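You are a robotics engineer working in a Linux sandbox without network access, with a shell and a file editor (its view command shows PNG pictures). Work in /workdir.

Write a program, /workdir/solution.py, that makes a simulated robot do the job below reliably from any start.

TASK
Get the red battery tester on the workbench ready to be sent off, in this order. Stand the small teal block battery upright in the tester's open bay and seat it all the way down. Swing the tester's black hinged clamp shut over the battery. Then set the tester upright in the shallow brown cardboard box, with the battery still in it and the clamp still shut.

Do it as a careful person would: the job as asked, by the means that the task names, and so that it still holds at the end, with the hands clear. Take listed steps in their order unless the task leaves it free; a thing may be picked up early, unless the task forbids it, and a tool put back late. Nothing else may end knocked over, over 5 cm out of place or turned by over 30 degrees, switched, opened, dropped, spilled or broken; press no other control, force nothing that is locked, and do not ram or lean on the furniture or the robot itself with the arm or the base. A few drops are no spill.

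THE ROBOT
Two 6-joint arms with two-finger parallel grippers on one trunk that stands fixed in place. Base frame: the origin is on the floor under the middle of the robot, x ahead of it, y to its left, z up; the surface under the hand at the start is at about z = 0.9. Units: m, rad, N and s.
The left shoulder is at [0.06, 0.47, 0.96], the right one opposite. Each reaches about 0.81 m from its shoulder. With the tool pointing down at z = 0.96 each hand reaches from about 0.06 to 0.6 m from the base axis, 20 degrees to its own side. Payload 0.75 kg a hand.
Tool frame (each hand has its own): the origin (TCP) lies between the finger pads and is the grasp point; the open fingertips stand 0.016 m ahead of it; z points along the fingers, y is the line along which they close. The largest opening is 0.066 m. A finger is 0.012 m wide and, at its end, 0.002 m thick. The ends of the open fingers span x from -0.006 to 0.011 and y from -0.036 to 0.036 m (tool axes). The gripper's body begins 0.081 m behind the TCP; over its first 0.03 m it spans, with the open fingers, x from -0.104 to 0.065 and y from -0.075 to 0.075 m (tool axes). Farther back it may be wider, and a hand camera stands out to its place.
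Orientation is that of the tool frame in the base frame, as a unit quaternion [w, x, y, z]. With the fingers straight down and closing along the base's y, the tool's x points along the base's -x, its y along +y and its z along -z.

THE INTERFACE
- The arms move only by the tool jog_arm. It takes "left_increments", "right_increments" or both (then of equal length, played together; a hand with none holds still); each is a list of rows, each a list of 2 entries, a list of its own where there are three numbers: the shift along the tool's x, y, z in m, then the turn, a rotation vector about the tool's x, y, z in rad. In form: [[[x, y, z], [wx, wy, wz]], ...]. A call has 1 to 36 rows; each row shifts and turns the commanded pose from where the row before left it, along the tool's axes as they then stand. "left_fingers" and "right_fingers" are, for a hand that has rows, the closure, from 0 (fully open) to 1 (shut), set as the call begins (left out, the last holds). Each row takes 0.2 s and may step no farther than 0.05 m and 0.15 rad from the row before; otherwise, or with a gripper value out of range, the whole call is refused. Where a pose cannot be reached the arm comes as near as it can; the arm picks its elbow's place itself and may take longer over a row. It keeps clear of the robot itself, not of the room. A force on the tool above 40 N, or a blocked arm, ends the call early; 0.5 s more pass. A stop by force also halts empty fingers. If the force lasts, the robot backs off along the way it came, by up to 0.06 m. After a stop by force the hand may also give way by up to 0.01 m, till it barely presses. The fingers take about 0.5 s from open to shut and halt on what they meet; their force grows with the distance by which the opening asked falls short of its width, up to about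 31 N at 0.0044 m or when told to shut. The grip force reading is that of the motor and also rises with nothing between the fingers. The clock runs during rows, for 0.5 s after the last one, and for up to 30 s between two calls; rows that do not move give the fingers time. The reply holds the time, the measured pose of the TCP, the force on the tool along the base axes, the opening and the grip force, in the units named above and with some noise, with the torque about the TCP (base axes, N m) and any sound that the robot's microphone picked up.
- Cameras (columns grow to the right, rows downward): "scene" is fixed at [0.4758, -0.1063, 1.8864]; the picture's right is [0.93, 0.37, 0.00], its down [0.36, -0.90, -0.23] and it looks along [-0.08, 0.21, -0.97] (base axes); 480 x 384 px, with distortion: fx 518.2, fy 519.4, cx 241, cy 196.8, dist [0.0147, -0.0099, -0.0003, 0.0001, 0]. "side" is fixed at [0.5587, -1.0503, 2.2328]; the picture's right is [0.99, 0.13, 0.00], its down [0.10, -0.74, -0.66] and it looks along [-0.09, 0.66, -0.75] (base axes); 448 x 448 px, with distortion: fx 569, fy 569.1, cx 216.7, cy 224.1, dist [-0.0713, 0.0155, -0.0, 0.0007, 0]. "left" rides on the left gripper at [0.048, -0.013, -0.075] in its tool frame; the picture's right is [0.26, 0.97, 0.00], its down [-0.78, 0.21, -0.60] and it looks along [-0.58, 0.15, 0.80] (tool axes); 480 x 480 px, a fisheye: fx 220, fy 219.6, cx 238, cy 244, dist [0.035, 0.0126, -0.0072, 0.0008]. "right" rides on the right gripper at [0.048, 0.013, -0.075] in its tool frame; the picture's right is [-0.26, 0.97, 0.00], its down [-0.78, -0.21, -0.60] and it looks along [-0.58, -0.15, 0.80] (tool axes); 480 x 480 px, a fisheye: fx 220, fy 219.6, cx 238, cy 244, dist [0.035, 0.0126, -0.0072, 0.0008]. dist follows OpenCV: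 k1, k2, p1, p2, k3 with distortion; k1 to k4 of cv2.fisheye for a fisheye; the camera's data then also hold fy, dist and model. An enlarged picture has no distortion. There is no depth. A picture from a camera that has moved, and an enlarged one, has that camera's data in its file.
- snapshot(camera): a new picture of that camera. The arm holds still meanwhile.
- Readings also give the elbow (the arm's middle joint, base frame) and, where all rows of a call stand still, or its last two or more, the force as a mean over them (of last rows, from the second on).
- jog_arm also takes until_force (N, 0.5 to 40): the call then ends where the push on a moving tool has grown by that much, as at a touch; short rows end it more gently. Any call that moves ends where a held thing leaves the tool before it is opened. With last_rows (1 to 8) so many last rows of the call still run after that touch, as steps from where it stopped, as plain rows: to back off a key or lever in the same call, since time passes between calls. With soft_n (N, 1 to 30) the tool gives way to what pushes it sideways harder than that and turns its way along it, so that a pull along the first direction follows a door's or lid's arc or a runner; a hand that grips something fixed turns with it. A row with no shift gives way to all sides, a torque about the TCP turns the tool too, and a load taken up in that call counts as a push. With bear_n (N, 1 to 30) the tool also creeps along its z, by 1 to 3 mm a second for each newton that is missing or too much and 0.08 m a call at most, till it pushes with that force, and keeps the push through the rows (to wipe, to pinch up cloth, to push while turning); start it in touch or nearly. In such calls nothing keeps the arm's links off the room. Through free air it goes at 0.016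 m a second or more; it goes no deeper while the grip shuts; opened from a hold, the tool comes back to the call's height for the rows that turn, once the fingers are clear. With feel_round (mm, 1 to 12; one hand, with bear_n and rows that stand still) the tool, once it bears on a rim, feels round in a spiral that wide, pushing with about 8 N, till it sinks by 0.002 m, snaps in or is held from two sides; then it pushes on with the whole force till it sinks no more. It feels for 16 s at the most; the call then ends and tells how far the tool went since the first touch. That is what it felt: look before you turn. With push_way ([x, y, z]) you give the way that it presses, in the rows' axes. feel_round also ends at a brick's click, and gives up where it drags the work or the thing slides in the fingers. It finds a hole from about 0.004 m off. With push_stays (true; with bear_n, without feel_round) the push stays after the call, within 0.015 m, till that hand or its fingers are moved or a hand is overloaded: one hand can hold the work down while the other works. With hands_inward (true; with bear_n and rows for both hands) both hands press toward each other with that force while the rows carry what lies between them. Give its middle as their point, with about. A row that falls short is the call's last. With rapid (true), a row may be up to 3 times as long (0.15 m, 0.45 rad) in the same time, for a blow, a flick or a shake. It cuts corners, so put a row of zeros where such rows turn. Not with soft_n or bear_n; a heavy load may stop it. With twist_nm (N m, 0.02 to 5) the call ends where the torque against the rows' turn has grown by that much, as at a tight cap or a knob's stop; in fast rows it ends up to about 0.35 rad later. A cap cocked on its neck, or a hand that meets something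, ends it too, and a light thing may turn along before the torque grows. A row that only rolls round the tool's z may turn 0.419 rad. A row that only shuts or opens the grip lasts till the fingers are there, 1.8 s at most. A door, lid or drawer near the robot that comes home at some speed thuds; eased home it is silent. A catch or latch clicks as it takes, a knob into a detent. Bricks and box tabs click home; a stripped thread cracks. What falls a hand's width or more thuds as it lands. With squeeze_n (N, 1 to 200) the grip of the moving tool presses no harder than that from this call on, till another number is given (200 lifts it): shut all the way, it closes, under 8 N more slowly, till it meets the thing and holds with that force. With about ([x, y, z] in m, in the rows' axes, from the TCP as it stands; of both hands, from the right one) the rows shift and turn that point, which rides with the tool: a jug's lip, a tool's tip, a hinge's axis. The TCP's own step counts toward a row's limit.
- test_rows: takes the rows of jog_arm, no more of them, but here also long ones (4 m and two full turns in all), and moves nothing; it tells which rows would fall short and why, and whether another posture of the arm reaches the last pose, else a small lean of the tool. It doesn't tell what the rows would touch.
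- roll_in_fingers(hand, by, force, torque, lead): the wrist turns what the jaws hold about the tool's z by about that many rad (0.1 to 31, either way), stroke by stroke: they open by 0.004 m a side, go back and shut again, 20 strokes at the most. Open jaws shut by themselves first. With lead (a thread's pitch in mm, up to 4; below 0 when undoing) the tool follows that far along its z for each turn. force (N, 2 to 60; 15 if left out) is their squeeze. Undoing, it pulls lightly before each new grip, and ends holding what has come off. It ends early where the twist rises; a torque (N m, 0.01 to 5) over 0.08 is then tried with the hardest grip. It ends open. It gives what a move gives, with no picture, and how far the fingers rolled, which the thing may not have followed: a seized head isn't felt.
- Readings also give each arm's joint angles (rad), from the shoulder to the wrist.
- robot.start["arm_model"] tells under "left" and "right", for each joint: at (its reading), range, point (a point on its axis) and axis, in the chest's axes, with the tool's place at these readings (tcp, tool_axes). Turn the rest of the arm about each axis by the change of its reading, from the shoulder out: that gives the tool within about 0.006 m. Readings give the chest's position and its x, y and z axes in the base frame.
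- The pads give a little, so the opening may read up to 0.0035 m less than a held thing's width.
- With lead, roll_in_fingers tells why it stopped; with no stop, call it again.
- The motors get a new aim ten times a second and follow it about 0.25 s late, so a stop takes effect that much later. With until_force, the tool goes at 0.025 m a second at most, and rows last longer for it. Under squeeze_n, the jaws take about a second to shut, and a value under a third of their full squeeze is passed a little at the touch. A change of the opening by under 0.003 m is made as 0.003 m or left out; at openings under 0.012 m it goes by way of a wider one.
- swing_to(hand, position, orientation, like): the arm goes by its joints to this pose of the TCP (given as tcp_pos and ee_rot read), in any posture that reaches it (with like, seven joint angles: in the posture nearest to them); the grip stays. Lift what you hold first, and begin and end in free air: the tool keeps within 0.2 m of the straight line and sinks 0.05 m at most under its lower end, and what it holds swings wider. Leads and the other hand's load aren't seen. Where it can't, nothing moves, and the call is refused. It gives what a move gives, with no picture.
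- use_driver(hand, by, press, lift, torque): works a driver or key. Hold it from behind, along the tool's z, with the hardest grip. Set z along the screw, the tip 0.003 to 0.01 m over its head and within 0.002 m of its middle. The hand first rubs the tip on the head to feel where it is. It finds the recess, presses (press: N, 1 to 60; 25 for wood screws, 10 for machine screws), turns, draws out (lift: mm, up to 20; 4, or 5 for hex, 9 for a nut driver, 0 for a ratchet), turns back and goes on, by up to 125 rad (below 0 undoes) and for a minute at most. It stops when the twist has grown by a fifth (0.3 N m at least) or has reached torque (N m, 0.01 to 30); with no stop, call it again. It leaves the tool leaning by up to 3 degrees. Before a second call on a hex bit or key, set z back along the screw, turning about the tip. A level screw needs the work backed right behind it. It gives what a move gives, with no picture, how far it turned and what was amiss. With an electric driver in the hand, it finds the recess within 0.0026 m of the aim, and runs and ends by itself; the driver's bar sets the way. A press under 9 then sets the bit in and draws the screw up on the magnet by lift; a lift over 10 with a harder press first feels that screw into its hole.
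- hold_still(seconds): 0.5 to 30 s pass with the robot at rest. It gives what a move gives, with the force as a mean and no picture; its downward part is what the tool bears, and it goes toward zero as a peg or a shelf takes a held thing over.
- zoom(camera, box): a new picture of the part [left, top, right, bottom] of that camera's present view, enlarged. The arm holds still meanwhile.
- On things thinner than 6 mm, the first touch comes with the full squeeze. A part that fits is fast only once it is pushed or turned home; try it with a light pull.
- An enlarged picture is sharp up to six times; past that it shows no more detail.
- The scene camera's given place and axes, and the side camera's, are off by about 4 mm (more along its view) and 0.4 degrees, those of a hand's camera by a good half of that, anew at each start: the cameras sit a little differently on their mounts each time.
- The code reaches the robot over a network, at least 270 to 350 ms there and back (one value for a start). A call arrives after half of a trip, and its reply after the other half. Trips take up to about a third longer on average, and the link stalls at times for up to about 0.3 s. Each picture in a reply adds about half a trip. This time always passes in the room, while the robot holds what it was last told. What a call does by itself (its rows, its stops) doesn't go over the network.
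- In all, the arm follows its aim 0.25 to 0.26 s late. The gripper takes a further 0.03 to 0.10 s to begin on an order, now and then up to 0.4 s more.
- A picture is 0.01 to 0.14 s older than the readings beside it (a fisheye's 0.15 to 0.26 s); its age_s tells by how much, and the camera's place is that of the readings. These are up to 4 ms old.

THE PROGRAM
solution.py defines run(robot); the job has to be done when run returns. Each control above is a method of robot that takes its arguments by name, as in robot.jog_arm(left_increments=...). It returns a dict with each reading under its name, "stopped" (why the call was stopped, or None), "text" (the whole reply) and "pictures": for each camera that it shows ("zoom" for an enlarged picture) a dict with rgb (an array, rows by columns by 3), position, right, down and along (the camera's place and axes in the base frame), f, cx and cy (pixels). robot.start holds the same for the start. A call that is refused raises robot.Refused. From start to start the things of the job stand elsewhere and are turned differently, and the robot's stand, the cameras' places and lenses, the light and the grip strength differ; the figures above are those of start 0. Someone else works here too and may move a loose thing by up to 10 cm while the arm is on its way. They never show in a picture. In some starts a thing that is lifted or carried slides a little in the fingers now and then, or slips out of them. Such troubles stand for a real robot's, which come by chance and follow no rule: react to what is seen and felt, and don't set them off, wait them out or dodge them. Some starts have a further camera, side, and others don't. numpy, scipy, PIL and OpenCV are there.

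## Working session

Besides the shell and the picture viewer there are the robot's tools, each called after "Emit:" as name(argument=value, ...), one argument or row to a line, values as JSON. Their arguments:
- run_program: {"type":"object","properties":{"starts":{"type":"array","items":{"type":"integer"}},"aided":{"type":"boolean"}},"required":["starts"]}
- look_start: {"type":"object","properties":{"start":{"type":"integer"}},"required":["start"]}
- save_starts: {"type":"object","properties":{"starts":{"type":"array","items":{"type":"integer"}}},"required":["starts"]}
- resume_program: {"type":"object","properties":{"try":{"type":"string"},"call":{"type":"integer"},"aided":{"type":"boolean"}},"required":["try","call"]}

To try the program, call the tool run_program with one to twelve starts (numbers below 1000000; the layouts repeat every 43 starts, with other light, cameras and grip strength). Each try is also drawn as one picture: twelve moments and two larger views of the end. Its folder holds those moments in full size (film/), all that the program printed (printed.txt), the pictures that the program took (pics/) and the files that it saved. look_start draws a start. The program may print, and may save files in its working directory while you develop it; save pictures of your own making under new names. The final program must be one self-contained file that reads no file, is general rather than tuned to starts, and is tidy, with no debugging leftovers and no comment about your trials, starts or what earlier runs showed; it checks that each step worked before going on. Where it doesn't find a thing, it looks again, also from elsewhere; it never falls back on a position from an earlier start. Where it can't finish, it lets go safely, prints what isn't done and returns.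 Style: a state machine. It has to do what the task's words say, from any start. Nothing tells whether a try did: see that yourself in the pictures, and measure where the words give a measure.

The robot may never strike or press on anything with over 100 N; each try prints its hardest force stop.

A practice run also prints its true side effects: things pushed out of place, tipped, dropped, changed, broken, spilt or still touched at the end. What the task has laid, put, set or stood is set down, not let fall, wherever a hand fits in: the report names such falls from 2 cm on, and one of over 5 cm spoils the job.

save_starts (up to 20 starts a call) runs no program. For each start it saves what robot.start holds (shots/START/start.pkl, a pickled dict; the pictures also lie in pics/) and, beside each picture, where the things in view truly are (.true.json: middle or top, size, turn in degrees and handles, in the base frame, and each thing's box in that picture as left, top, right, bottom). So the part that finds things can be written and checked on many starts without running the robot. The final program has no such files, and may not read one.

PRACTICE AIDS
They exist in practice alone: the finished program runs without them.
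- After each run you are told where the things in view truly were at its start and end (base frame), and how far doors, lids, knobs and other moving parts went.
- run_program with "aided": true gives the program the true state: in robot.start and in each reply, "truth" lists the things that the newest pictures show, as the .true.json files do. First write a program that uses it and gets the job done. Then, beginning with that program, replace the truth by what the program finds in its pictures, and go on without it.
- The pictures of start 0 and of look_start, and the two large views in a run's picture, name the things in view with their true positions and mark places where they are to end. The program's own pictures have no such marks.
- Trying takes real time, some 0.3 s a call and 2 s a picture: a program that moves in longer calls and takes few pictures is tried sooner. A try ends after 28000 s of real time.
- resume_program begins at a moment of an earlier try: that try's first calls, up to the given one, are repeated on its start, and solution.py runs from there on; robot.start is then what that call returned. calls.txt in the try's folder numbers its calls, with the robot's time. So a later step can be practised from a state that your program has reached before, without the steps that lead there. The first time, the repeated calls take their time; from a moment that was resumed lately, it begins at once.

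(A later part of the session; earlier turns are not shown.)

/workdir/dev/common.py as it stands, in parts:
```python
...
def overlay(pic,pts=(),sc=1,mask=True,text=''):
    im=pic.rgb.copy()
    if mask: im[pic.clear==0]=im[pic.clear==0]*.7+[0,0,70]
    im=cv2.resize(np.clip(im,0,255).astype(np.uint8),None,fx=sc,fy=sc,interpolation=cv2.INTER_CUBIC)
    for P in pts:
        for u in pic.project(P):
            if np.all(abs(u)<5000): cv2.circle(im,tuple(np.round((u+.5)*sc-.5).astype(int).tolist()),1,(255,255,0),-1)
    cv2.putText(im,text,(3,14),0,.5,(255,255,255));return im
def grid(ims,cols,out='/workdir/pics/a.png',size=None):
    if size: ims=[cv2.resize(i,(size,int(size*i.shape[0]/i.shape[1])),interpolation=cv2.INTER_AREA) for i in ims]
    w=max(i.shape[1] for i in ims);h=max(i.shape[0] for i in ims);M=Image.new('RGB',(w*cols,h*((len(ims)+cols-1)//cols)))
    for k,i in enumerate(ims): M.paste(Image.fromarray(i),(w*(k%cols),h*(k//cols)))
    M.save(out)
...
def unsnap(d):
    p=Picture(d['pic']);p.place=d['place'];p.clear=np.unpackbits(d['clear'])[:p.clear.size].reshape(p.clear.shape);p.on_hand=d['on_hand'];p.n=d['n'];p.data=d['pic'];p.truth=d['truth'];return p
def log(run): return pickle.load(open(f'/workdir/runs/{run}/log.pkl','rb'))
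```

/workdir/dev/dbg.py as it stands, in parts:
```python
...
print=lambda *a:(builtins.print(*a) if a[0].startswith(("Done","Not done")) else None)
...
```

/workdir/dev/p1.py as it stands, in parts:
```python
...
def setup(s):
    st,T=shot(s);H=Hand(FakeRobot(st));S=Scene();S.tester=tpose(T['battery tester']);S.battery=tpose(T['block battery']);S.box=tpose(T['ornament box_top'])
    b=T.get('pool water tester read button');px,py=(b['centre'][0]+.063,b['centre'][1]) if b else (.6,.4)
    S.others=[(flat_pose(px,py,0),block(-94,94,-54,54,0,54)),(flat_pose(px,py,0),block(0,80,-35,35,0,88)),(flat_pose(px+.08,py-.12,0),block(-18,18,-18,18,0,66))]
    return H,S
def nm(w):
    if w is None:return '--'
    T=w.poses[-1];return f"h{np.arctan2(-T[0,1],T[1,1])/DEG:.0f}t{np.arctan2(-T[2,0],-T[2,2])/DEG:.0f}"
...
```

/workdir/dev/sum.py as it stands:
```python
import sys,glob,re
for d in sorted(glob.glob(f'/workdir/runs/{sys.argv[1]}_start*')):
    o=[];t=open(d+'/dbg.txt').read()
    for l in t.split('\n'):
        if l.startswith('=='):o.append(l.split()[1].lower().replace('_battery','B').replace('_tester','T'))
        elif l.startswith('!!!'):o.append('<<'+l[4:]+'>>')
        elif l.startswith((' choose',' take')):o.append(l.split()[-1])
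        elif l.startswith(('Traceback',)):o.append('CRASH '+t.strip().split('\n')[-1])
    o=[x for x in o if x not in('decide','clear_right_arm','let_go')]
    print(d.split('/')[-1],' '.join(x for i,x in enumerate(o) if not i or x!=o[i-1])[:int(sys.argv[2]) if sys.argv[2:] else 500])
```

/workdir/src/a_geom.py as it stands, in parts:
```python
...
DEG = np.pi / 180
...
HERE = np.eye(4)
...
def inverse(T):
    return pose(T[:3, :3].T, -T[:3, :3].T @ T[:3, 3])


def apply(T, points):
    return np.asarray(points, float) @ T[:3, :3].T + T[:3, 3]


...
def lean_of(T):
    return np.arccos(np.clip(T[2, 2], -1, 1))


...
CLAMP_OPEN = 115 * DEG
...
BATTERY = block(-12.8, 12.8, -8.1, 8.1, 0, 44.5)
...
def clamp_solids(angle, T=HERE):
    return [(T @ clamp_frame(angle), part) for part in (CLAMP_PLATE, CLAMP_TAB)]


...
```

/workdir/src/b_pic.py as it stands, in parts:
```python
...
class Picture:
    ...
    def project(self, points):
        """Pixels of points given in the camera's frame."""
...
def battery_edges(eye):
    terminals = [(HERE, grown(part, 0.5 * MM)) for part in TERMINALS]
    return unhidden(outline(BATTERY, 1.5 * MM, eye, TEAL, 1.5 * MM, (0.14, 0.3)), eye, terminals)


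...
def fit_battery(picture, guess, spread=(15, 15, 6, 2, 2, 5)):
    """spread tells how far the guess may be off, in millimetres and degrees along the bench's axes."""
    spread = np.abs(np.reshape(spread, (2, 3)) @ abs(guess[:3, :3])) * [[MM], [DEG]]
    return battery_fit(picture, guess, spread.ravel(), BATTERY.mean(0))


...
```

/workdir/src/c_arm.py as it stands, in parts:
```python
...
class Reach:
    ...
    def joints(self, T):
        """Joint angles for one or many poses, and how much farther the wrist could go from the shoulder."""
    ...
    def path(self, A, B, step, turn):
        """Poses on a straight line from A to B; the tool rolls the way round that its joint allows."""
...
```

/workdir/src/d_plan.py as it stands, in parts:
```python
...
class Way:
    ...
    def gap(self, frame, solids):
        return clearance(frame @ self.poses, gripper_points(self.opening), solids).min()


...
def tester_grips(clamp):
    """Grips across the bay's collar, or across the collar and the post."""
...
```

Emit:
run_program(
  starts=[0,1,2,4,7,8],
  aided=true,
)

```text
start 0: the program crashed; ended at 115 s after 65 calls; force stops 0; side effects: none; picture: runs/015_start0/film.png
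truly, at the start (base frame, m): block battery middle [0.361, 0.215, 0.924], turned -178.0 degrees; battery tester bay top [0.589, 0.142, 0.93], turned -117.0 degrees; battery tester contact clamp middle [0.607, 0.177, 1.016], turned to 115.0 degrees (shut 0.0, open 115.0); battery tester middle [0.547, 0.135, 0.939], turned -27.0 degrees; ornament box top [0.5, -0.1, 0.904], turned -180.0 degrees; ornament box middle [0.5, -0.1, 0.93], turned -180.0 degrees; battery tester test button middle [0.567, 0.1, 0.938], slid to -0.0 (shut 0.0, open 0.004); pool water tester read button middle [0.537, 0.4, 0.943], slid to -0.0 (shut 0.0, open 0.004); pool water tester light cap middle [0.637, 0.4, 0.973], turned to -0.0 degrees (shut 0.0, open 110.0)
truly, at the end (base frame, m): block battery middle [0.523, 0.175, 0.954], turned -72.0 degrees; battery tester bay top [0.521, 0.176, 0.93], turned -163.0 degrees; battery tester contact clamp middle [0.554, 0.186, 1.017], turned to 105.2 degrees (shut 0.0, open 115.0); battery tester middle [0.487, 0.201, 0.939], turned -73.0 degrees; ornament box top [0.5, -0.1, 0.904], turned -180.0 degrees; battery tester test button middle [0.476, 0.162, 0.938], slid to -0.0 (shut 0.0, open 0.004); empty can middle [0.4, -0.5, 0.961], turned -90.0 degrees; pool water tester read button middle [0.537, 0.4, 0.943], slid to -0.0 (shut 0.0, open 0.004); test vial middle [0.68, 0.28, 0.931], turned -180.0 degrees; ornament box middle [0.5, -0.1, 0.93], turned -180.0 degrees; pool water tester light cap middle [0.637, 0.4, 0.973], turned to -0.0 degrees (shut 0.0, open 110.0); pool water tester middle [0.6, 0.4, 0.922], turned -90.0 degrees; test tablet middle [0.78, 0.22, 0.902], turned -180.0 degrees; test tablet middle [0.78, 0.25, 0.902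], turned -180.0 degrees; test tablet middle [0.78, 0.28, 0.902], turned -180.0 degrees
truly, parts that move: battery tester contact clamp turns from 0 (shut) to 115 (open) degrees: 115 at the start, 103.5 to 115 on the way, 105.2 at the end; battery tester test button slides from 0 (shut) to 4 (open) mm: -0 at the start, -0 to -0 on the way, -0 at the end; pool water tester read button slides from 0 (shut) to 4 (open) mm: -0 at the start, -0 to -0 on the way, -0 at the end; pool water tester light cap turns from 0 (shut) to 110 (open) degrees: -0 at the start, -0 to -0 on the way, -0 at the end; battery drawer slides from 0 (shut) to 400 (open) mm: 0 at the start, 0 to 0 on the way, 0 at the end
Traceback (most recent call last):
  File "solution.py", line 1766, in run
    try:J[0].run()
        ~~~~~~~~^^
  File "solution.py", line 1275, in run
    state = getattr(self, state.name.lower())()
  File "solution.py", line 1745, in g
    try:r=f(s,*a,**k)
          ~^^^^^^^^^^
  File "solution.py", line 1403, in shut_clamp
    self.travel(scene.tester @ way.poses[0], way.opening)
    ~~~~~~~~~~~^^^^^^^^^^^^^^^^^^^^^^^^^^^^^^^^^^^^^^^^^^
  File "solution.py", line 1634, in travel
    hand.move(*self.planner.route(goal, points, self.scene.solids() + [BENCH_TOP]), opening=opening)
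                                                ~~~~~~~~~~~~~~~~~^^
  File "solution.py", line 1049, in solids
    solids = solids + self.shape(name, T)
                      ~~~~~~~~~~^^^^^^^^^
  File "solution.py", line 1043, in shape
    return tester_solids(T, self.clamp) + [(T, BATTERY + SEAT)] * self.loaded
                                          ~~~~~~~~~~~~~~~~~~~~~~^~~~~~~~~~~~~
TypeError: can't multiply sequence by non-int of type 'numpy.bool'

start 1: the program crashed; ended at 221 s after 138 calls; force stops 31, the hardest at 40 N; side effects: none; picture: runs/015_start1/film.png
truly, at the start (base frame, m): block battery middle [0.455, 0.323, 0.924], turned -139.0 degrees; battery tester bay top [0.61, 0.199, 0.93], turned -54.0 degrees; battery tester contact clamp middle [0.586, 0.232, 1.016], turned to 115.0 degrees (shut 0.0, open 115.0); battery tester middle [0.597, 0.159, 0.939], turned 36.0 degrees; ornament box top [0.58, -0.096, 0.904], turned -177.0 degrees; empty can middle [0.4, -0.5, 0.961], turned -90.0 degrees; pool water tester read button middle [0.537, 0.4, 0.943], slid to -0.0 (shut 0.0, open 0.004); battery tester test button middle [0.637, 0.161, 0.938], slid to -0.0 (shut 0.0, open 0.004); pool water tester light cap middle [0.637, 0.4, 0.973], turned to -0.0 degrees (shut 0.0, open 110.0); pool water tester middle [0.6, 0.4, 0.922], turned -90.0 degrees
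truly, at the end (base frame, m): block battery middle [0.449, 0.252, 0.954], turned 89.0 degrees; battery tester bay top [0.45, 0.252, 0.93], turned -1.0 degrees; battery tester contact clamp middle [0.419, 0.253, 1.018], turned to 99.5 degrees (shut 0.0, open 115.0); battery tester middle [0.474, 0.217, 0.939], turned 89.0 degrees; ornament box top [0.58, -0.096, 0.904], turned -177.0 degrees; pool water tester read button middle [0.537, 0.4, 0.943], slid to -0.0 (shut 0.0, open 0.004); battery tester test button middle [0.497, 0.251, 0.938], slid to -0.0 (shut 0.0, open 0.004); pool water tester middle [0.6, 0.4, 0.922], turned -90.0 degrees; pool water tester light cap middle [0.637, 0.4, 0.973], turned to -0.0 degrees (shut 0.0, open 110.0); test vial middle [0.68, 0.28, 0.931], turned -180.0 degrees; empty can middle [0.4, -0.5, 0.961], turned -90.0 degrees; ornament box middle [0.58, -0.096, 0.93], turned -177.0 degrees
truly, parts that move: battery tester contact clamp turns from 0 (shut) to 115 (open) degrees: 115 at the start, 99.4 to 115 on the way, 99.5 at the end; pool water tester read button slides from 0 (shut) to 4 (open) mm: -0 at the start, -0 to -0 on the way, -0 at the end; battery tester test button slides from 0 (shut) to 4 (open) mm: -0 at the start, -0 to -0 on the way, -0 at the end; pool water tester light cap turns from 0 (shut) to 110 (open) degrees: -0 at the start, -0 to -0 on the way, -0 at the end; battery drawer slides from 0 (shut) to 400 (open) mm: 0 at the start, 0 to 0 on the way, 0 at the end; bulb drawer slides from 0 (shut) to 400 (open) mm: 0 at the start, 0 to 0 on the way, 0 at the end
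Traceback (most recent call last):
  File "solution.py", line 1766, in run
    try:J[0].run()
        ~~~~~~~~^^
  File "solution.py", line 1275, in run
    state = getattr(self, state.name.lower())()
  File "solution.py", line 1745, in g
    try:r=f(s,*a,**k)
          ~^^^^^^^^^^
  File "solution.py", line 1446, in withdraw
    self.travel(self.lookout(0))
    ~~~~~~~~~~~^^^^^^^^^^^^^^^^^
  File "solution.py", line 1634, in travel
    hand.move(*self.planner.route(goal, points, self.scene.solids() + [BENCH_TOP]), opening=opening)
                                                ~~~~~~~~~~~~~~~~~^^
  File "solution.py", line 1049, in solids
    solids = solids + self.shape(name, T)
                      ~~~~~~~~~~^^^^^^^^^
  File "solution.py", line 1043, in shape
    return tester_solids(T, self.clamp) + [(T, BATTERY + SEAT)] * self.loaded
                                          ~~~~~~~~~~~~~~~~~~~~~~^~~~~~~~~~~~~
TypeError: can't multiply sequence by non-int of type 'numpy.bool'

start 2: the program crashed; ended at 122 s after 66 calls; force stops 0; side effects: none; picture: runs/015_start2/film.png
truly, at the start (base frame, m): block battery middle [0.536, 0.21, 0.924], turned -145.0 degrees; battery tester bay top [0.572, 0.148, 0.93], turned -80.0 degrees; battery tester contact clamp middle [0.565, 0.188, 1.016], turned to 115.0 degrees (shut 0.0, open 115.0); battery tester middle [0.543, 0.118, 0.939], turned 10.0 degrees; ornament box top [0.5, -0.1, 0.904], turned -180.0 degrees; ornament box middle [0.5, -0.1, 0.93], turned -180.0 degrees; pool water tester read button middle [0.537, 0.4, 0.943], slid to -0.0 (shut 0.0, open 0.004); battery tester test button middle [0.58, 0.102, 0.938], slid to -0.0 (shut 0.0, open 0.004); pool water tester middle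 [0.6, 0.4, 0.922], turned -90.0 degrees; pool water tester light cap middle [0.637, 0.4, 0.973], turned to -0.0 degrees (shut 0.0, open 110.0)
truly, at the end (base frame, m): block battery middle [0.455, 0.256, 0.954], turned -3.0 degrees; battery tester bay top [0.455, 0.254, 0.93], turned -92.0 degrees; battery tester contact clamp middle [0.457, 0.295, 1.016], turned to 115.0 degrees (shut 0.0, open 115.0); battery tester middle [0.42, 0.231, 0.939], turned -2.0 degrees; ornament box top [0.5, -0.1, 0.904], turned -180.0 degrees; battery tester test button middle [0.453, 0.208, 0.938], slid to -0.0 (shut 0.0, open 0.004); empty can middle [0.4, -0.5, 0.961], turned -90.0 degrees; pool water tester read button middle [0.537, 0.4, 0.943], slid to -0.0 (shut 0.0, open 0.004); pool water tester light cap middle [0.637, 0.4, 0.973], turned to -0.0 degrees (shut 0.0, open 110.0); pool water tester middle [0.6, 0.4, 0.922], turned -90.0 degrees; test vial middle [0.68, 0.28, 0.931], turned -180.0 degrees; ornament box middle [0.5, -0.1, 0.93], turned -180.0 degrees; battery drawer middle [0.497, 0.3, 0.742], slid to 0.0 (shut 0.0, open 0.4); test tablet middle [0.78, 0.22, 0.902], turned -180.0 degrees; test tablet middle [0.78, 0.25, 0.902], turned -180.0 degrees; test tablet middle [0.78, 0.28, 0.902], turned -180.0 degrees
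truly, parts that move: battery tester contact clamp turns from 0 (shut) to 115 (open) degrees: 115 at the start, 115 to 115 on the way, 115 at the end; pool water tester read button slides from 0 (shut) to 4 (open) mm: -0 at the start, -0 to -0 on the way, -0 at the end; battery tester test button slides from 0 (shut) to 4 (open) mm: -0 at the start, -0 to -0 on the way, -0 at the end; pool water tester light cap turns from 0 (shut) to 110 (open) degrees: -0 at the start, -0 to -0 on the way, -0 at the end; battery drawer slides from 0 (shut) to 400 (open) mm: 0 at the start, 0 to 0 on the way, 0 at the end
Traceback (most recent call last):
  File "solution.py", line 1766, in run
    try:J[0].run()
        ~~~~~~~~^^
  File "solution.py", line 1275, in run
    state = getattr(self, state.name.lower())()
  File "solution.py", line 1745, in g
    try:r=f(s,*a,**k)
          ~^^^^^^^^^^
  File "solution.py", line 1403, in shut_clamp
    self.travel(scene.tester @ way.poses[0], way.opening)
    ~~~~~~~~~~~^^^^^^^^^^^^^^^^^^^^^^^^^^^^^^^^^^^^^^^^^^
  File "solution.py", line 1634, in travel
    hand.move(*self.planner.route(goal, points, self.scene.solids() + [BENCH_TOP]), opening=opening)
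                                                ~~~~~~~~~~~~~~~~~^^
  File "solution.py", line 1049, in solids
    solids = solids + self.shape(name, T)
                      ~~~~~~~~~~^^^^^^^^^
  File "solution.py", line 1043, in shape
    return tester_solids(T, self.clamp) + [(T, BATTERY + SEAT)] * self.loaded
                                          ~~~~~~~~~~~~~~~~~~~~~~^~~~~~~~~~~~~
TypeError: can't multiply sequence by non-int of type 'numpy.bool'

start 4: the program crashed; ended at 63 s after 40 calls; force stops 0; side effects: none; picture: runs/015_start4/film.png
truly, at the start (base frame, m): block battery middle [0.476, 0.356, 0.924], turned -122.0 degrees; battery tester bay top [0.415, 0.126, 0.93], turned 94.0 degrees; battery tester contact clamp middle [0.418, 0.086, 1.016], turned to 115.0 degrees (shut 0.0, open 115.0); battery tester middle [0.447, 0.154, 0.939], turned -176.0 degrees; ornament box top [0.5, -0.1, 0.904], turned -180.0 degrees; empty can middle [0.4, -0.5, 0.961], turned -90.0 degrees; battery tester test button middle [0.411, 0.173, 0.938], slid to -0.0 (shut 0.0, open 0.004); pool water tester read button middle [0.537, 0.4, 0.943], slid to -0.0 (shut 0.0, open 0.004); pool water tester light cap middle [0.637, 0.4, 0.973], turned to -0.0 degrees (shut 0.0, open 110.0); pool water tester middle [0.6, 0.4, 0.922], turned -90.0 degrees
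truly, at the end (base frame, m): block battery middle [0.417, 0.123, 0.954], turned -175.0 degrees; battery tester bay top [0.415, 0.126, 0.93], turned 94.0 degrees; battery tester contact clamp middle [0.418, 0.086, 1.016], turned to 115.0 degrees (shut 0.0, open 115.0); battery tester middle [0.447, 0.154, 0.939], turned -176.0 degrees; ornament box top [0.5, -0.1, 0.904], turned -180.0 degrees; battery tester test button middle [0.411, 0.173, 0.938], slid to -0.0 (shut 0.0, open 0.004); empty can middle [0.4, -0.5, 0.961], turned -90.0 degrees; pool water tester read button middle [0.537, 0.4, 0.943], slid to -0.0 (shut 0.0, open 0.004); pool water tester light cap middle [0.637, 0.4, 0.973], turned to -0.0 degrees (shut 0.0, open 110.0); test vial middle [0.68, 0.28, 0.931], turned -180.0 degrees; pool water tester middle [0.6, 0.4, 0.922], turned -90.0 degrees; ornament box middle [0.5, -0.1, 0.93], turned -180.0 degrees; battery drawer middle [0.497, 0.3, 0.742], slid to 0.0 (shut 0.0, open 0.4)
truly, parts that move: battery tester contact clamp turns from 0 (shut) to 115 (open) degrees: 115 at the start, 115 to 115 on the way, 115 at the end; battery tester test button slides from 0 (shut) to 4 (open) mm: -0 at the start, -0 to -0 on the way, -0 at the end; pool water tester read button slides from 0 (shut) to 4 (open) mm: -0 at the start, -0 to -0 on the way, -0 at the end; pool water tester light cap turns from 0 (shut) to 110 (open) degrees: -0 at the start, -0 to -0 on the way, -0 at the end; battery drawer slides from 0 (shut) to 400 (open) mm: 0 at the start, 0 to 0 on the way, 0 at the end; pool test drawer slides from 0 (shut) to 400 (open) mm: 0 at the start, 0 to 0 on the way, 0 at the end
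Traceback (most recent call last):
  File "solution.py", line 1766, in run
    try:J[0].run()
        ~~~~~~~~^^
  File "solution.py", line 1275, in run
    state = getattr(self, state.name.lower())()
  File "solution.py", line 1745, in g
    try:r=f(s,*a,**k)
          ~^^^^^^^^^^
  File "solution.py", line 1403, in shut_clamp
    self.travel(scene.tester @ way.poses[0], way.opening)
    ~~~~~~~~~~~^^^^^^^^^^^^^^^^^^^^^^^^^^^^^^^^^^^^^^^^^^
  File "solution.py", line 1634, in travel
    hand.move(*self.planner.route(goal, points, self.scene.solids() + [BENCH_TOP]), opening=opening)
                                                ~~~~~~~~~~~~~~~~~^^
  File "solution.py", line 1049, in solids
    solids = solids + self.shape(name, T)
                      ~~~~~~~~~~^^^^^^^^^
  File "solution.py", line 1043, in shape
    return tester_solids(T, self.clamp) + [(T, BATTERY + SEAT)] * self.loaded
                                          ~~~~~~~~~~~~~~~~~~~~~~^~~~~~~~~~~~~
TypeError: can't multiply sequence by non-int of type 'numpy.bool'

start 7: the program crashed; ended at 112 s after 63 calls; force stops 0; side effects: none; picture: runs/015_start7/film.png
truly, at the start (base frame, m): block battery middle [0.344, 0.276, 0.924], turned -42.0 degrees; battery tester bay top [0.608, 0.254, 0.93], turned -88.0 degrees; battery tester contact clamp middle [0.606, 0.294, 1.016], turned to 115.0 degrees (shut 0.0, open 115.0); battery tester middle [0.575, 0.228, 0.939], turned 2.0 degrees; ornament box top [0.5, -0.1, 0.904], turned -180.0 degrees; empty can middle [0.4, -0.5, 0.961], turned -90.0 degrees; pool water tester read button middle [0.537, 0.4, 0.943], slid to -0.0 (shut 0.0, open 0.004); pool water tester light cap middle [0.637, 0.4, 0.973], turned to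 -0.0 degrees (shut 0.0, open 110.0); pool water tester middle [0.6, 0.4, 0.922], turned -90.0 degrees; battery tester test button middle [0.61, 0.207, 0.938], slid to -0.0 (shut 0.0, open 0.004); test vial middle [0.68, 0.28, 0.931], turned -180.0 degrees
truly, at the end (base frame, m): block battery middle [0.527, 0.231, 0.954], turned -30.0 degrees; battery tester bay top [0.526, 0.231, 0.93], turned -119.0 degrees; battery tester contact clamp middle [0.546, 0.266, 1.016], turned to 115.0 degrees (shut 0.0, open 115.0); battery tester middle [0.484, 0.226, 0.939], turned -29.0 degrees; ornament box top [0.5, -0.1, 0.904], turned -180.0 degrees; battery tester test button middle [0.503, 0.19, 0.938], slid to -0.0 (shut 0.0, open 0.004); empty can middle [0.4, -0.5, 0.961], turned -90.0 degrees; pool water tester read button middle [0.537, 0.4, 0.943], slid to -0.0 (shut 0.0, open 0.004); test vial middle [0.68, 0.28, 0.931], turned -180.0 degrees; pool water tester light cap middle [0.637, 0.4, 0.973], turned to -0.0 degrees (shut 0.0, open 110.0); pool water tester middle [0.6, 0.4, 0.922], turned -90.0 degrees; ornament box middle [0.5, -0.1, 0.93], turned -180.0 degrees; test tablet middle [0.78, 0.28, 0.902], turned -180.0 degrees
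truly, parts that move: battery tester contact clamp turns from 0 (shut) to 115 (open) degrees: 115 at the start, 115 to 115 on the way, 115 at the end; pool water tester read button slides from 0 (shut) to 4 (open) mm: -0 at the start, -0 to -0 on the way, -0 at the end; pool water tester light cap turns from 0 (shut) to 110 (open) degrees: -0 at the start, -0 to -0 on the way, -0 at the end; battery tester test button slides from 0 (shut) to 4 (open) mm: -0 at the start, -0 to -0 on the way, -0 at the end; battery drawer slides from 0 (shut) to 400 (open) mm: 0 at the start, 0 to 0 on the way, 0 at the end
Traceback (most recent call last):
  File "solution.py", line 1766, in run
    try:J[0].run()
        ~~~~~~~~^^
  File "solution.py", line 1275, in run
    state = getattr(self, state.name.lower())()
  File "solution.py", line 1745, in g
    try:r=f(s,*a,**k)
          ~^^^^^^^^^^
  File "solution.py", line 1403, in shut_clamp
    self.travel(scene.tester @ way.poses[0], way.opening)
    ~~~~~~~~~~~^^^^^^^^^^^^^^^^^^^^^^^^^^^^^^^^^^^^^^^^^^
  File "solution.py", line 1634, in travel
    hand.move(*self.planner.route(goal, points, self.scene.solids() + [BENCH_TOP]), opening=opening)
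                                                ~~~~~~~~~~~~~~~~~^^
  File "solution.py", line 1049, in solids
    solids = solids + self.shape(name, T)
                      ~~~~~~~~~~^^^^^^^^^
  File "solution.py", line 1043, in shape
    return tester_solids(T, self.clamp) + [(T, BATTERY + SEAT)] * self.loaded
                                          ~~~~~~~~~~~~~~~~~~~~~~^~~~~~~~~~~~~
TypeError: can't multiply sequence by non-int of type 'numpy.bool'

start 8: the program crashed; ended at 73 s after 45 calls; force stops 0; side effects: none; picture: runs/015_start8/film.png
truly, at the start (base frame, m): block battery middle [0.365, 0.186, 0.924], turned 162.0 degrees; battery tester bay top [0.587, 0.099, 0.93], turned 179.0 degrees; battery tester contact clamp middle [0.627, 0.098, 1.016], turned to 115.0 degrees (shut 0.0, open 115.0); battery tester middle [0.563, 0.134, 0.939], turned -91.0 degrees; ornament box top [0.5, -0.1, 0.904], turned 180.0 degrees; ornament box middle [0.5, -0.1, 0.93], turned 180.0 degrees; battery tester test button middle [0.54, 0.1, 0.938], slid to -0.0 (shut 0.0, open 0.004); pool water tester read button middle [0.537, 0.4, 0.943], slid to -0.0 (shut 0.0, open 0.004); pool water tester middle [0.6, 0.4, 0.922], turned -90.0 degrees; pool water tester light cap middle [0.637, 0.4, 0.973], turned to -0.0 degrees (shut 0.0, open 110.0)
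truly, at the end (base frame, m): block battery middle [0.588, 0.1, 0.954], turned -91.0 degrees; battery tester bay top [0.586, 0.1, 0.93], turned 179.0 degrees; battery tester contact clamp middle [0.626, 0.099, 1.016], turned to 115.0 degrees (shut 0.0, open 115.0); battery tester middle [0.561, 0.135, 0.939], turned -91.0 degrees; ornament box top [0.5, -0.1, 0.904], turned 180.0 degrees; battery tester test button middle [0.539, 0.101, 0.938], slid to -0.0 (shut 0.0, open 0.004); empty can middle [0.4, -0.5, 0.961], turned -90.0 degrees; test vial middle [0.68, 0.28, 0.931], turned 180.0 degrees; ornament box middle [0.5, -0.1, 0.93], turned 180.0 degrees; pool water tester read button middle [0.537, 0.4, 0.943], slid to -0.0 (shut 0.0, open 0.004); pool water tester light cap middle [0.637, 0.4, 0.973], turned to -0.0 degrees (shut 0.0, open 110.0); pool water tester middle [0.6, 0.4, 0.922], turned -90.0 degrees; test tablet middle [0.78, 0.22, 0.902], turned 180.0 degrees; test tablet middle [0.78, 0.25, 0.902], turned 180.0 degrees; test tablet middle [0.78, 0.28, 0.902], turned 180.0 degrees; battery drawer middle [0.497, 0.3, 0.742], slid to 0.0 (shut 0.0, open 0.4)
truly, parts that move: battery tester contact clamp turns from 0 (shut) to 115 (open) degrees: 115 at the start, 115 to 115 on the way, 115 at the end; battery tester test button slides from 0 (shut) to 4 (open) mm: -0 at the start, -0 to -0 on the way, -0 at the end; pool water tester read button slides from 0 (shut) to 4 (open) mm: -0 at the start, -0 to -0 on the way, -0 at the end; pool water tester light cap turns from 0 (shut) to 110 (open) degrees: -0 at the start, -0 to -0 on the way, -0 at the end; battery drawer slides from 0 (shut) to 400 (open) mm: 0 at the start, 0 to 0 on the way, 0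 at the end; pool test drawer slides from 0 (shut) to 400 (open) mm: 0 at the start, 0 to 0 on the way, 0 at the end; date label printer power switch turns from 0 (shut) to 36 (open) degrees: -0 at the start, -0 to -0 on the way, -0 at the end
Traceback (most recent call last):
  File "solution.py", line 1766, in run
    try:J[0].run()
        ~~~~~~~~^^
  File "solution.py", line 1275, in run
    state = getattr(self, state.name.lower())()
  File "solution.py", line 1745, in g
    try:r=f(s,*a,**k)
          ~^^^^^^^^^^
  File "solution.py", line 1403, in shut_clamp
    self.travel(scene.tester @ way.poses[0], way.opening)
    ~~~~~~~~~~~^^^^^^^^^^^^^^^^^^^^^^^^^^^^^^^^^^^^^^^^^^
  File "solution.py", line 1634, in travel
    hand.move(*self.planner.route(goal, points, self.scene.solids() + [BENCH_TOP]), opening=opening)
                                                ~~~~~~~~~~~~~~~~~^^
  File "solution.py", line 1049, in solids
    solids = solids + self.shape(name, T)
                      ~~~~~~~~~~^^^^^^^^^
  File "solution.py", line 1043, in shape
    return tester_solids(T, self.clamp) + [(T, BATTERY + SEAT)] * self.loaded
                                          ~~~~~~~~~~~~~~~~~~~~~~^~~~~~~~~~~~~
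TypeError: can't multiply sequence by non-int of type 'numpy.bool'
```

```bash
cd /workdir && python3 dev/sum.py 015 400; grep -v "fit_\|tip in\|search_\|find_obs" runs/015_start1/dbg.txt | cut -c1-200 | sed -n 12,90p
```

```text
015_start0 survey shift h-0t40 inspect takeB h90t25 seatB inspect shut_clamp h-0t45 CRASH TypeError: can't multiply sequence by non-int of type 'numpy.bool'
015_start1 survey shift h-0t40 inspect takeB h90t20 seatB inspect <<the battery is not seated in the bay>> <<the arm stopped short (stopped in row 7 (left hand): the force on the tool passed its limit at 40 N (the readings are from after the stop); the commanded pose is now the measured one)>> <<the arm stopped short (stopped in row 3 (left hand): the force on the tool passed its limit at 40 N (the readings 
015_start2 survey shift h-0t40 inspect takeB h90t15 seatB inspect shut_clamp h-0t45 CRASH TypeError: can't multiply sequence by non-int of type 'numpy.bool'
015_start4 survey takeB h90t35 seatB inspect shut_clamp h180t45 CRASH TypeError: can't multiply sequence by non-int of type 'numpy.bool'
015_start7 survey shift h-0t40 inspect takeB h90t30 seatB inspect shut_clamp h-0t45 CRASH TypeError: can't multiply sequence by non-int of type 'numpy.bool'
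015_start8 survey takeB h90t40 seatB inspect shut_clamp h40t60 CRASH TypeError: can't multiply sequence by non-int of type 'numpy.bool'
== SHIFT T(585,149,0.0 y37 l0.0) B(443,321,0.0 y-136 l0.0) cl115 loadedFalse skew[1.3 5.2 -1.1] off[-7 -0 0]
 take tester h-0t40
   .15 t32 n19 p[560 166 91] e[-2 -2 4] q[-4 3] op53/0 t[597 159 39]36/0 a[455 323 24]-139/0 cl115  
   .17 t35 n6 p[577 178 63] e[-1 1 -3] q[-4 -4] op53/0 t[597 159 39]36/0 a[455 323 24]-139/0 cl115  
   .19 t37 n4 p[587 184 51] e[-1 -1 2] q[-5 -13] op53/0 t[599 159 39]36/0 a[455 323 24]-139/0 cl115  
   .20 t38 n1 p[590 184 51] e[2 -1 2] q[-1 -25] op53/0 t[601 159 39]36/0 a[455 323 24]-139/0 cl115  
   .21 t39 n1 p[591 184 51] e[2 -1 2] q[26 -23] op54/2 t[602 159 39]36/0 a[455 323 24]-139/0 cl115  
   .22 t40 n1 p[590 186 51] e[1 1 2] q[-10 -5] op54/1 t[601 162 39]36/0 a[455 323 24]-139/0 cl115  
   .23 t42 n4 p[590 187 51] e[1 2 2] q[-8 -8] op41/23 t[601 163 39]37/0 a[455 323 24]-139/0 cl115  
   best_fit #24 0.70 0.70 120 (589,151,-0.4 y36 l0.5)
   .25 t45 n5 p[587 188 67] e[-3 1 -4] q[31 -7] op41/22 t[597 163 55]36/1 a[455 323 24]-139/0 cl115  
   best_fit #26 0.76 0.76 167 (585,152,15.7 y36 l1.7)
 put (465,209,0.0 y90 l0.0)
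   .27 t47 n3 p[587 188 75] e[-0 0 -4] q[34 -1] op41/23 t[597 163 62]36/2 a[455 323 24]-139/0 cl115  
   .28 t50 n10 p[449 211 73] e[2 0 -4] q[44 -16] op41/22 t[477 189 62]64/3 a[455 323 24]-139/0 cl115  
   .29 t52 n5 p[435 231 79] e[-1 -0 3] q[-2 7] op41/23 t[474 219 65]90/4 a[455 323 24]-139/0 cl106  
   best_fit #30 0.73 0.73 176 (465,215,18.0 y90 l6.0)
   .31 t55 n3 p[436 232 68] e[0 -0 -3] q[42 -11] op40/22 t[475 218 53]89/2 a[455 323 24]-139/0 cl104  
 lower (436,232,59.1 y-89 l145.9)
   .32 t56 n3 p[436 233 59] e[-0 1 0] q[43 -13] op40/23 t[474 219 44]89/2 a[455 323 24]-139/0 cl104  
   .33 t57 n2 p[436 232 56] e[0 0 1] q[25 -14] op40/23 t[475 219 42]89/2 a[455 323 24]-139/0 cl104  
   .34 t58 n2 p[436 231 54] e[0 -1 2] q[1 -14] op40/22 t[475 218 40]89/0 a[455 323 24]-139/0 cl100  
   .35 t60 n2 p[436 232 54] e[0 -1 4] q[-6 -13] op40/23 t[474 217 39]89/0 a[455 323 24]-139/0 cl99  
   .36 t61 n4 p[434 232 51] e[-2 -0 1] q[-8 -4] op53/0 t[474 218 39]89/0 a[455 323 24]-139/0 cl99  
   .37 t64 n8 p[435 205 104] e[2 1 1] q[1 -5] op53/0 t[474 218 39]89/0 a[455 323 24]-139/0 cl99  
== INSPECT T(465,209,0.0 y90 l0.0) B(443,321,0.0 y-136 l0.0) cl115 loadedFalse skew[1.1 5.6 -1.1] off[-7 -0 2]
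   .38 t72 n36 p[466 248 200] e[-2 -4 -4] q[-76 133] op66/0 t[474 218 39]89/0 a[455 323 24]-139/0 cl99  
   .39 t74 n3 p[468 252 203] e[0 1 -1] q[-0 -0] op66/0 t[474 218 39]89/0 a[455 323 24]-139/0 cl99  
   clamp_angle 104 0.65
   clamp_angle 104 0.67
== DECIDE T(472,211,0.0 y93 l0.0) B(443,321,0.0 y-136 l0.0) cl104 loadedFalse skew[-0.6 1.7 -1.1] off[-7 -0 4]
== TAKE_BATTERY T(472,211,0.0 y93 l0.0) B(443,321,0.0 y-136 l0.0) cl104 loadedFalse skew[-0.6 1.7 -1.1] off[-7 -0 4]
 choose h90t20
 take battery h90t20
   .41 t80 n16 p[427 333 87] e[-2 -2 2] q[23 -9] op50/0 t[474 218 39]89/0 a[455 323 24]-139/0 cl99  
   best_fit #42 0.97 0.93 79 (448,321,6.9 y-135 l1.8)
   .43 t82 n5 p[441 329 57] e[-0 0 -2] q[-12 13] op50/0 t[474 218 39]89/0 a[455 323 24]-139/0 cl99  
   best_fit #44 0.99 1.00 85 (448,321,-1.0 y-135 l1.6)
   .45 t84 n5 p[447 322 37] e[1 -1 -1] q[-8 -6] op50/0 t[474 218 39]89/0 a[455 323 24]-139/0 cl99  
   .46 t86 n4 p[447 322 36] e[1 -1 -1] q[-6 -7] op25/23 t[474 218 39]89/0 a[455 323 24]-139/0 cl99  
   .48 t88 n5 p[446 323 56] e[-1 1 -0] q[27 12] op25/23 t[474 218 39]89/0 a[454 325 25]-140/0 cl99  
== SEAT_BATTERY T(472,211,0.0 y93 l0.0) B(448,322,0.0 y-135 l0.0) cl104 loadedFalse skew[-0.6 1.7 -1.1] off[-7 -0 -2]
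   .50 t91 n5 p[445 323 114] e[-1 0 -0] q[25 16] op25/23 t[474 218 39]89/0 a[453 326 83]-140/0 cl99  
   .51 t94 n11 p[420 326 120] e[2 1 -1] q[-8 15] op25/22 t[474 218 39]89/0 a[425 328 94]152/1 cl99  
   .52 t97 n13 p[475 244 127] e[1 -0 1] q[1 -2] op25/23 t[474 218 39]89/0 a[480 253 104]89/1 cl99  
   foot in bay (1,-31,51.6 y1 l2.1)
   .55 t100 n6 p[443 243 111] e[1 1 -4] q[49 -26] op25/23 t[474 218 39]89/0 a[449 251 78]89/0 cl99  
   foot in bay (-1,0,26.5 y-0 l0.8)
   .58 t103 n3 p[441 244 106] e[-1 -1 1] q[44 -22] op25/23 t[474 218 39]89/0 a[448 251 72]89/1 cl99  
   .59 t104 n1 p[442 245 105] e[-0 1 1] q[2 3] op25/23 t[474 218 39]89/0 a[449 253 73]89/1 cl99  
   foot in bay (1,-2,21.7 y0 l0.6)
   .62 t106 n1 p[443 245 108] e[2 1 3] q[3 -8] op25/23 t[474 218 39]89/0 a[449 252 74]89/1 cl99  
   .63 t107 n1 p[440 243 103] e[-1 -1 -2] q[6 -19] op25/23 t[474 218 39]89/0 a[447 251 69]89/1 cl99  
   foot in bay (-2,3,16.7 y-0 l0.4)
   .66 t109 n1 p[442 245 106] e[-1 -0 1] q[2 -4] op25/23 t[474 218 39]89/0 a[449 252 74]89/1 cl99  
   foot in bay (1,-0,21.3 y0 l0.1)
 lower (442,244,84.8 y2 l161.6)
   .69 t112 n6 p[442 245 86] e[0 1 2] q[-4 -16] op25/23 t[474 218 39]89/0 a[449 252 54]89/1 cl99  
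   .70 t113 n2 p[442 245 86] e[0 1 4] q[-11 -18] op25/24 t[474 217 39]89/0 a[449 252 54]89/1 cl100  
   .71 t114 n2 p[442 245 86] e[0 1 4] q[-19 -19] op25/22 t[474 217 39]89/0 a[449 252 54]89/0 cl100  
   .72 t116 n4 p[441 242 77] e[-1 -2 -5] q[-0 -17] op34/0 t[474 217 39]89/0 a[449 252 54]89/0 cl100  
   .73 t118 n8 p[457 243 134] e[-0 -0 -1] q[-2 3] op34/0 t[474 217 39]89/0 a[449 252 54]89/0 cl100  
== INSPECT T(469,211,0.0 y92 l0.0) BNone cl104 loadedTrue skew[-1.9 3.8 -1.1] off[-7 -0 7]
   .74 t122 n11 p[471 254 201] e[1 0 -3] q[43 -19] op66/0 t[474 217 39]89/0 a[449 252 54]89/0 cl100  
   clamp_angle 104 0.67
   clamp_angle 104 0.67
!!! the battery is not seated in the bay
== LET_GO T(473,211,0.0 y93 l0.0) BNone cl104 loadedFalse skew[-0.5 1.8 -1.1] off[-7 -0 4]
   .76 t124 n4 p[471 254 198] e[1 1 -5] q[41 -18] op66/0 t[474 217 39]89/0 a[449 252 54]89/0 cl100  
   .77 t126 n8 p[498 255 234] e[18 -12 -21] q[-23 199] op66/0 t[474 217 39]89/0 a[449 252 54]89/0 cl100 stopped in row 7 (left hand): the force on the tool passed its limit at 40 N (the readings are f
!!! the arm stopped short (stopped in row 7 (left hand): the force on the tool passed its limit at 40 N (the readings are from after the stop); the commanded pose is now the measured one)
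== LET_GO T(473,211,0.0 y93 l0.0) BNone cl104 loadedFalse skew[-0.5 1.8 -1.1] off[-7 -0 4]
   .78 t128 n4 p[498 256 233] e[18 -11 -22] q[-4 9] op66/0 t[474 217 39]89/0 a[449 252 54]89/0 cl100  ['stops so far: 1, the hardest at 40 N']
   .79 t129 n8 p[513 249 230] e[10 -23 -60] q[17 136] op66/0 t[474 217 39]89/0 a[449 252 54]89/0 cl100 stopped in row 3 (left hand): the force on the tool passed its limit at 40 N (the readings are fr
!!! the arm stopped short (stopped in row 3 (left hand): the force on the tool passed its limit at 40 N (the readings are from after the stop); the commanded pose is now the measured one)
== LET_GO T(473,211,0.0 y93 l0.0) BNone cl104 loadedFalse skew[-0.5 1.8 -1.1] off[-7 -0 4]
   .80 t131 n4 p[513 249 225] e[9 -23 -66] q[-8 35] op66/0 t[474 217 39]89/0 a[449 252 54]89/0 cl100  ['stops so far: 2, the hardest at 40 N']
   .81 t133 n8 p[506 265 263] e[-11 -1 -19] q[-44 112] op66/0 t[474 217 39]89/0 a[449 252 54]89/0 cl100 stopped in row 8 (left hand): the force on the tool passed its limit at 40 N (the readings are f
!!! the arm stopped short (stopped in row 8 (left hand): the force on the tool passed its limit at 40 N (the readings are from after the stop); the commanded pose is now the measured one)
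```

View /workdir/runs/015_start1/film.png

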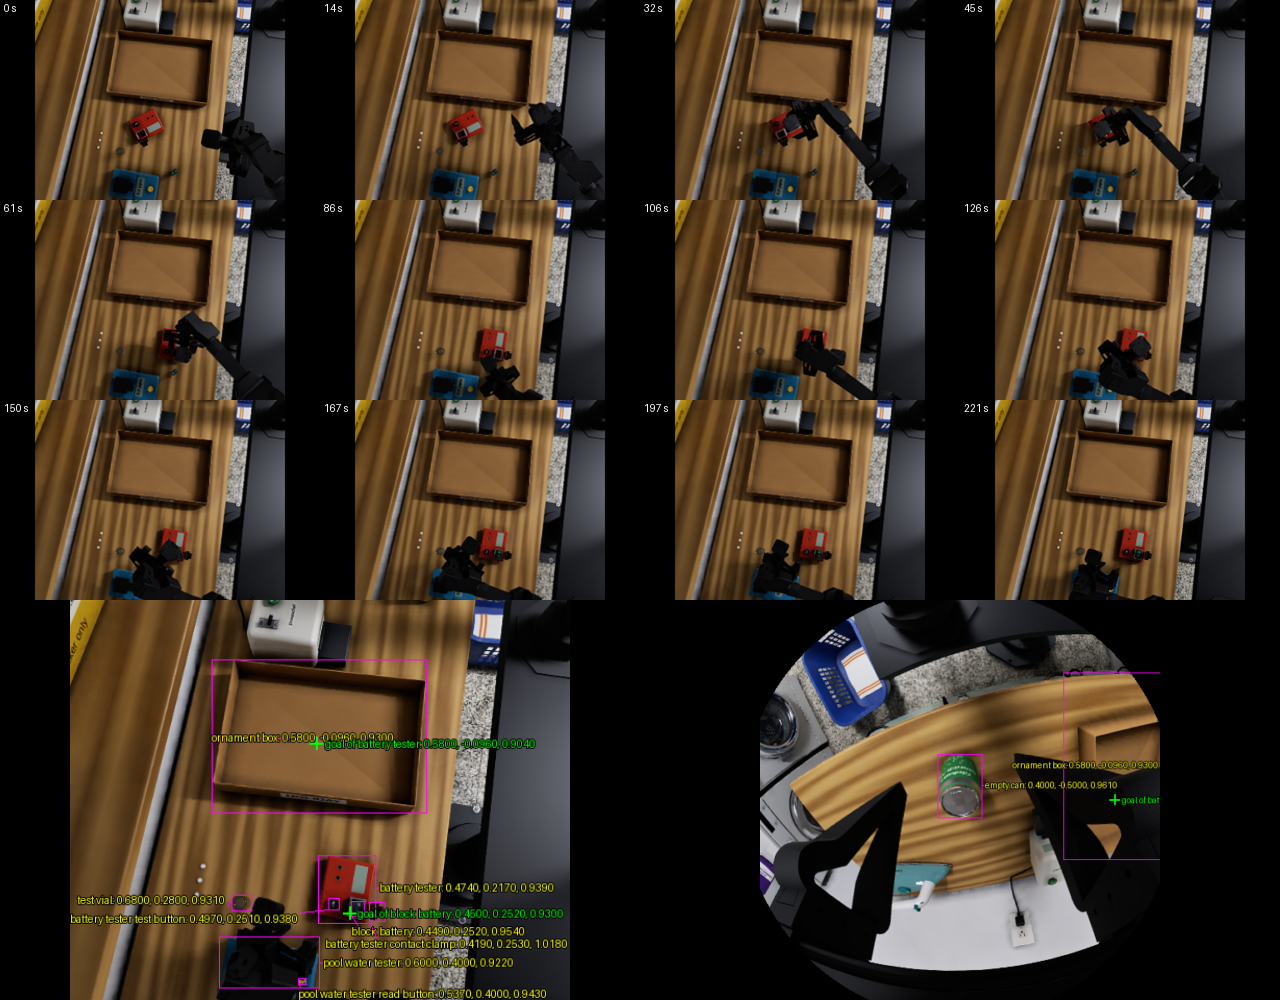

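```bash
cd /workdir && grep -v "fit_\|tip in\|search_\|find_obs" runs/015_start1/dbg.txt | cut -c1-70 | grep "^   \." | sed -n 56,110p | awk '{printf "%s %s %s %s %s | ", $1,$4,$5,$6,$10 $11}'; python3 - <<'E'
import json,glob
names={}
for f in glob.glob('/workdir/shots/*/pics/*.true.json'):
    for t in json.load(open(f))['things']:
        names.setdefault(t['name'],set()).add((tuple(t.get('centre') or t.get('top')),tuple(t.get('size',()))))
print()
for k,v in names.items(): print(k,len(v),list(v)[:2] if 'tester' not in k else '')
E
```

```text
.86 p[519 259 217] q[-1639] | .87 p[524 260 220] q[13119] | .88 p[523 261 225] q[-121] | .89 p[523 261 211] q[13152] | .90 p[524 261 219] q[-11-5] | .91 p[523 266 220] q[-20157] | .92 p[523 266 219] q[-613] | .93 p[531 262 188] q[49176] | .94 p[532 262 190] q[2-13] | .95 p[534 262 178] q[17157] | .96 p[534 262 181] q[-96] | .97 p[538 261 142] q[41204] | .98 p[537 261 143] q[3-7] | .99 p[542 259 130] q[9180] | .100 p[544 259 132] q[-99] | .101 p[544 261 125] q[-5179] | .102 p[544 261 135] q[-16-8] | .103 p[544 262 117] q[4172] | .104 p[544 262 119] q[-1518] | .105 p[546 262 114] q[13132] | .106 p[546 262 95] q[1642] | .107 p[549 264 96] q[45127] | .108 p[549 264 95] q[-48] | .109 p[547 265 82] q[13177] | .110 p[549 266 91] q[-16-5] | .111 p[549 268 85] q[-20174] | .112 p[550 268 82] q[15] | .113 p[549 269 68] q[8194] | .114 p[550 269 71] q[-2-7] | .115 p[550 269 58] q[11167] | .116 p[551 269 61] q[-119] | .117 p[548 270 39] q[21179] | .118 p[547 271 35] q[-116] | .119 p[549 273 34] q[1167] | .120 p[551 274 33] q[-813] | .121 p[551 272 40] q[-26175] | .122 p[552 274 33] q[412] | .123 p[548 274 31] q[-0187] | .124 p[551 275 33] q[-71] | .125 p[550 275 35] q[-31193] | .126 p[551 276 37] q[7-19] | .127 p[551 277 36] q[-15170] | .128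 p[553 277 34] q[-717] | .129 p[551 282 26] q[-7196] | .130 p[553 283 39] q[-272] | .131 p[552 282 32] q[-33189] | .132 p[553 283 40] q[-6-20] | .133 p[553 283 40] q[-25] | .134 p[553 283 37] q[-25204] | .135 p[554 284 35] q[6-7] | .136 p[553 285 35] q[-18186] | .137 p[554 285 34] q[-3973] | .138 p[551 308 68] q[-64151] | 
block battery 43 [((0.612, 0.244, 0.924), (0.026, 0.017, 0.048)), ((0.384, 0.3, 0.924), (0.026, 0.017, 0.048))]
battery tester bay 43 
battery tester contact clamp 43 
battery tester 43 
ornament box 37 [((0.49, -0.024, 0.93), (0.42, 0.28, 0.06)), ((0.492, -0.028, 0.93), (0.42, 0.28, 0.06))]
empty can 6 [((0.45, -0.55, 0.961), (0.066, 0.066, 0.122)), ((0.45, -0.5, 0.961), (0.066, 0.066, 0.122))]
battery tester test button 42 
pool water tester read button 7 
pool water tester 6 
pool water tester light cap 7 
test vial 2 [((0.68, 0.33, 0.931), (0.029, 0.029, 0.062)), ((0.68, 0.28, 0.931), (0.029, 0.029, 0.062))]
battery drawer 2 [((0.497, 0.3, 0.742), ()), ((0.497, 0.35, 0.742), ())]
```

```bash
cd /workdir && sed -n '37,39p;76,78p' runs/015_start1/calls.txt | cut -c1-300; cd dev; cat > t10.py <<'E'
from p1 import *
H,S=setup(1)
for name,l in log('015_start1'):
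    if l and 'p' in l and 'mount' in l and l['p']['n'] in(40,75):
        T=l['p']['place']@inverse(l['mount']);print(name,l['p']['n'],H.reach.joints(T)[0]/DEG)
print(H.reach.upper,H.reach.lower,H.reach.hand,H.reach.zero)
E
python3 t10.py; ls ../runs/015_start1/film; python3 - <<'E'
from PIL import Image
import glob
fs=sorted(glob.glob('/workdir/runs/015_start1/film/*'))
print(Image.open(fs[0]).size)
E
```

```text
37 63.8 s jog_arm
38 72.1 s jog_arm
39 73.5 s jog_arm
76 123.9 s jog_arm
77 126.0 s jog_arm
78 127.5 s jog_arm
fit_tester 40 [  20.0004   29.0729   42.1137   20.8616  114.4784 -101.6643]
fit_tester 40 [  20.0004   29.0729   42.1137   20.8616  114.4784 -101.6643]
fit_tester 40 [  20.0004   29.0729   42.1137   20.8616  114.4784 -101.6643]
fit_tester 75 [  19.5506   29.1385   42.426    21.242   113.8885 -100.0546]
fit_tester 75 [  19.5506   29.1385   42.426    21.242   113.8885 -100.0546]
fit_tester 75 [  19.5506   29.1385   42.426    21.242   113.8885 -100.0546]
fit_battery 75 [  20.0126   26.713    46.7662   19.4214  110.0662 -101.5053]
0.3058588890321809 0.30007202468740735 0.19981203667447062 [0.     1.3753 0.1953 0.     0.     0.    ]
00_0s.png
01_14s.png
02_32s.png
03_45s.png
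04_61s.png
05_86s.png
06_106s.png
07_126s.png
08_150s.png
09_167s.png
10_197s.png
11_221s.png
(640, 400)
```

```bash
cd /workdir/dev && grep -h "fit_battery" ../runs/015_start*/dbg.txt; cat > v15.py <<'E'
from common import *
ims=[]
for run in sys.argv[1:]:
  for name,l in log(run):
    if name=='fit_battery':
        p=unsnap(l['p']);f=fit_battery(p,*l['args']);p.rgb=255*(p.rgb/255)**.7
        im=overlay(p,[apply(f.seen,battery_edges(inverse(f.seen)[:3,3])[:,:3])],sc=2,text=f"{run} {p.n} {f.worth:.2f}");u=(p.project(apply(f.seen,BATTERY.mean(0)))*2).astype(int);u=np.clip(u,150,810)
        ims.append(im[u[1]-150:u[1]+150,u[0]-150:u[0]+150].copy());print(run,f.worth,f.share,(inverse(l['args'][0])@f.pose)[:3,3]*1e3,lean_of(f.pose)/DEG)
grid(ims,6)
E
python3 v15.py 015_start0 015_start1 015_start2 015_start4 015_start7 015_start8; python3 - <<'E'
import sys;sys.path.insert(0,'/workdir/dev')
from p1 import *
for w in tester_grips(CLAMP_OPEN):print(nm(w),round(w.gap(HERE,clamp_solids(CLAMP_OPEN))*1e3),end='; ')
E
```

```text
   fit_battery #65 0.90 1.00 28 (515,174,31.0 y-73 l0.7)
   fit_battery #75 0.69 0.82 14 (445,244,31.6 y95 l0.7)
   fit_battery #66 0.95 1.00 19 (448,257,31.3 y-3 l0.5)
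   fit_battery #40 0.89 1.00 30 (411,132,34.8 y-174 l0.3)
   fit_battery #63 0.88 0.76 13 (537,235,31.5 y-30 l0.7)
   fit_battery #45 0.95 1.00 29 (587,100,33.4 y-90 l1.5)
015_start0 0.896831245394252 1.0 [0.3924 0.7631 1.0257] 0.7116618774511709
015_start1 0.690631808278867 0.8235294117647058 [0.2381 0.5307 1.5527] 0.7199810035963551
015_start2 0.94750656167979 1.0 [0.0305 0.3702 1.2651] 0.5048166413791069
015_start4 0.8948973607038122 1.0 [-0.829  -0.5436  4.8081] 0.2866470687079076
015_start7 0.884123972169513 0.7647058823529411 [ 0.538  -0.0668  1.5145] 0.6713394625535408
015_start8 0.9542706964520369 1.0 [ 0.5843 -0.0183  3.3503] 1.5238300907254787
h90t5 6; h90t10 11; h90t15 18; h90t20 26; h90t25 35; h90t30 39; h90t35 42; h90t40 45; h90t45 48; h90t50 51; h90t55 52; h-90t55 3; h-0t40 4; h-0t45 7; h-0t50 11; h-0t55 15; h180t45 6; h180t50 10; h180t55 14; 
```

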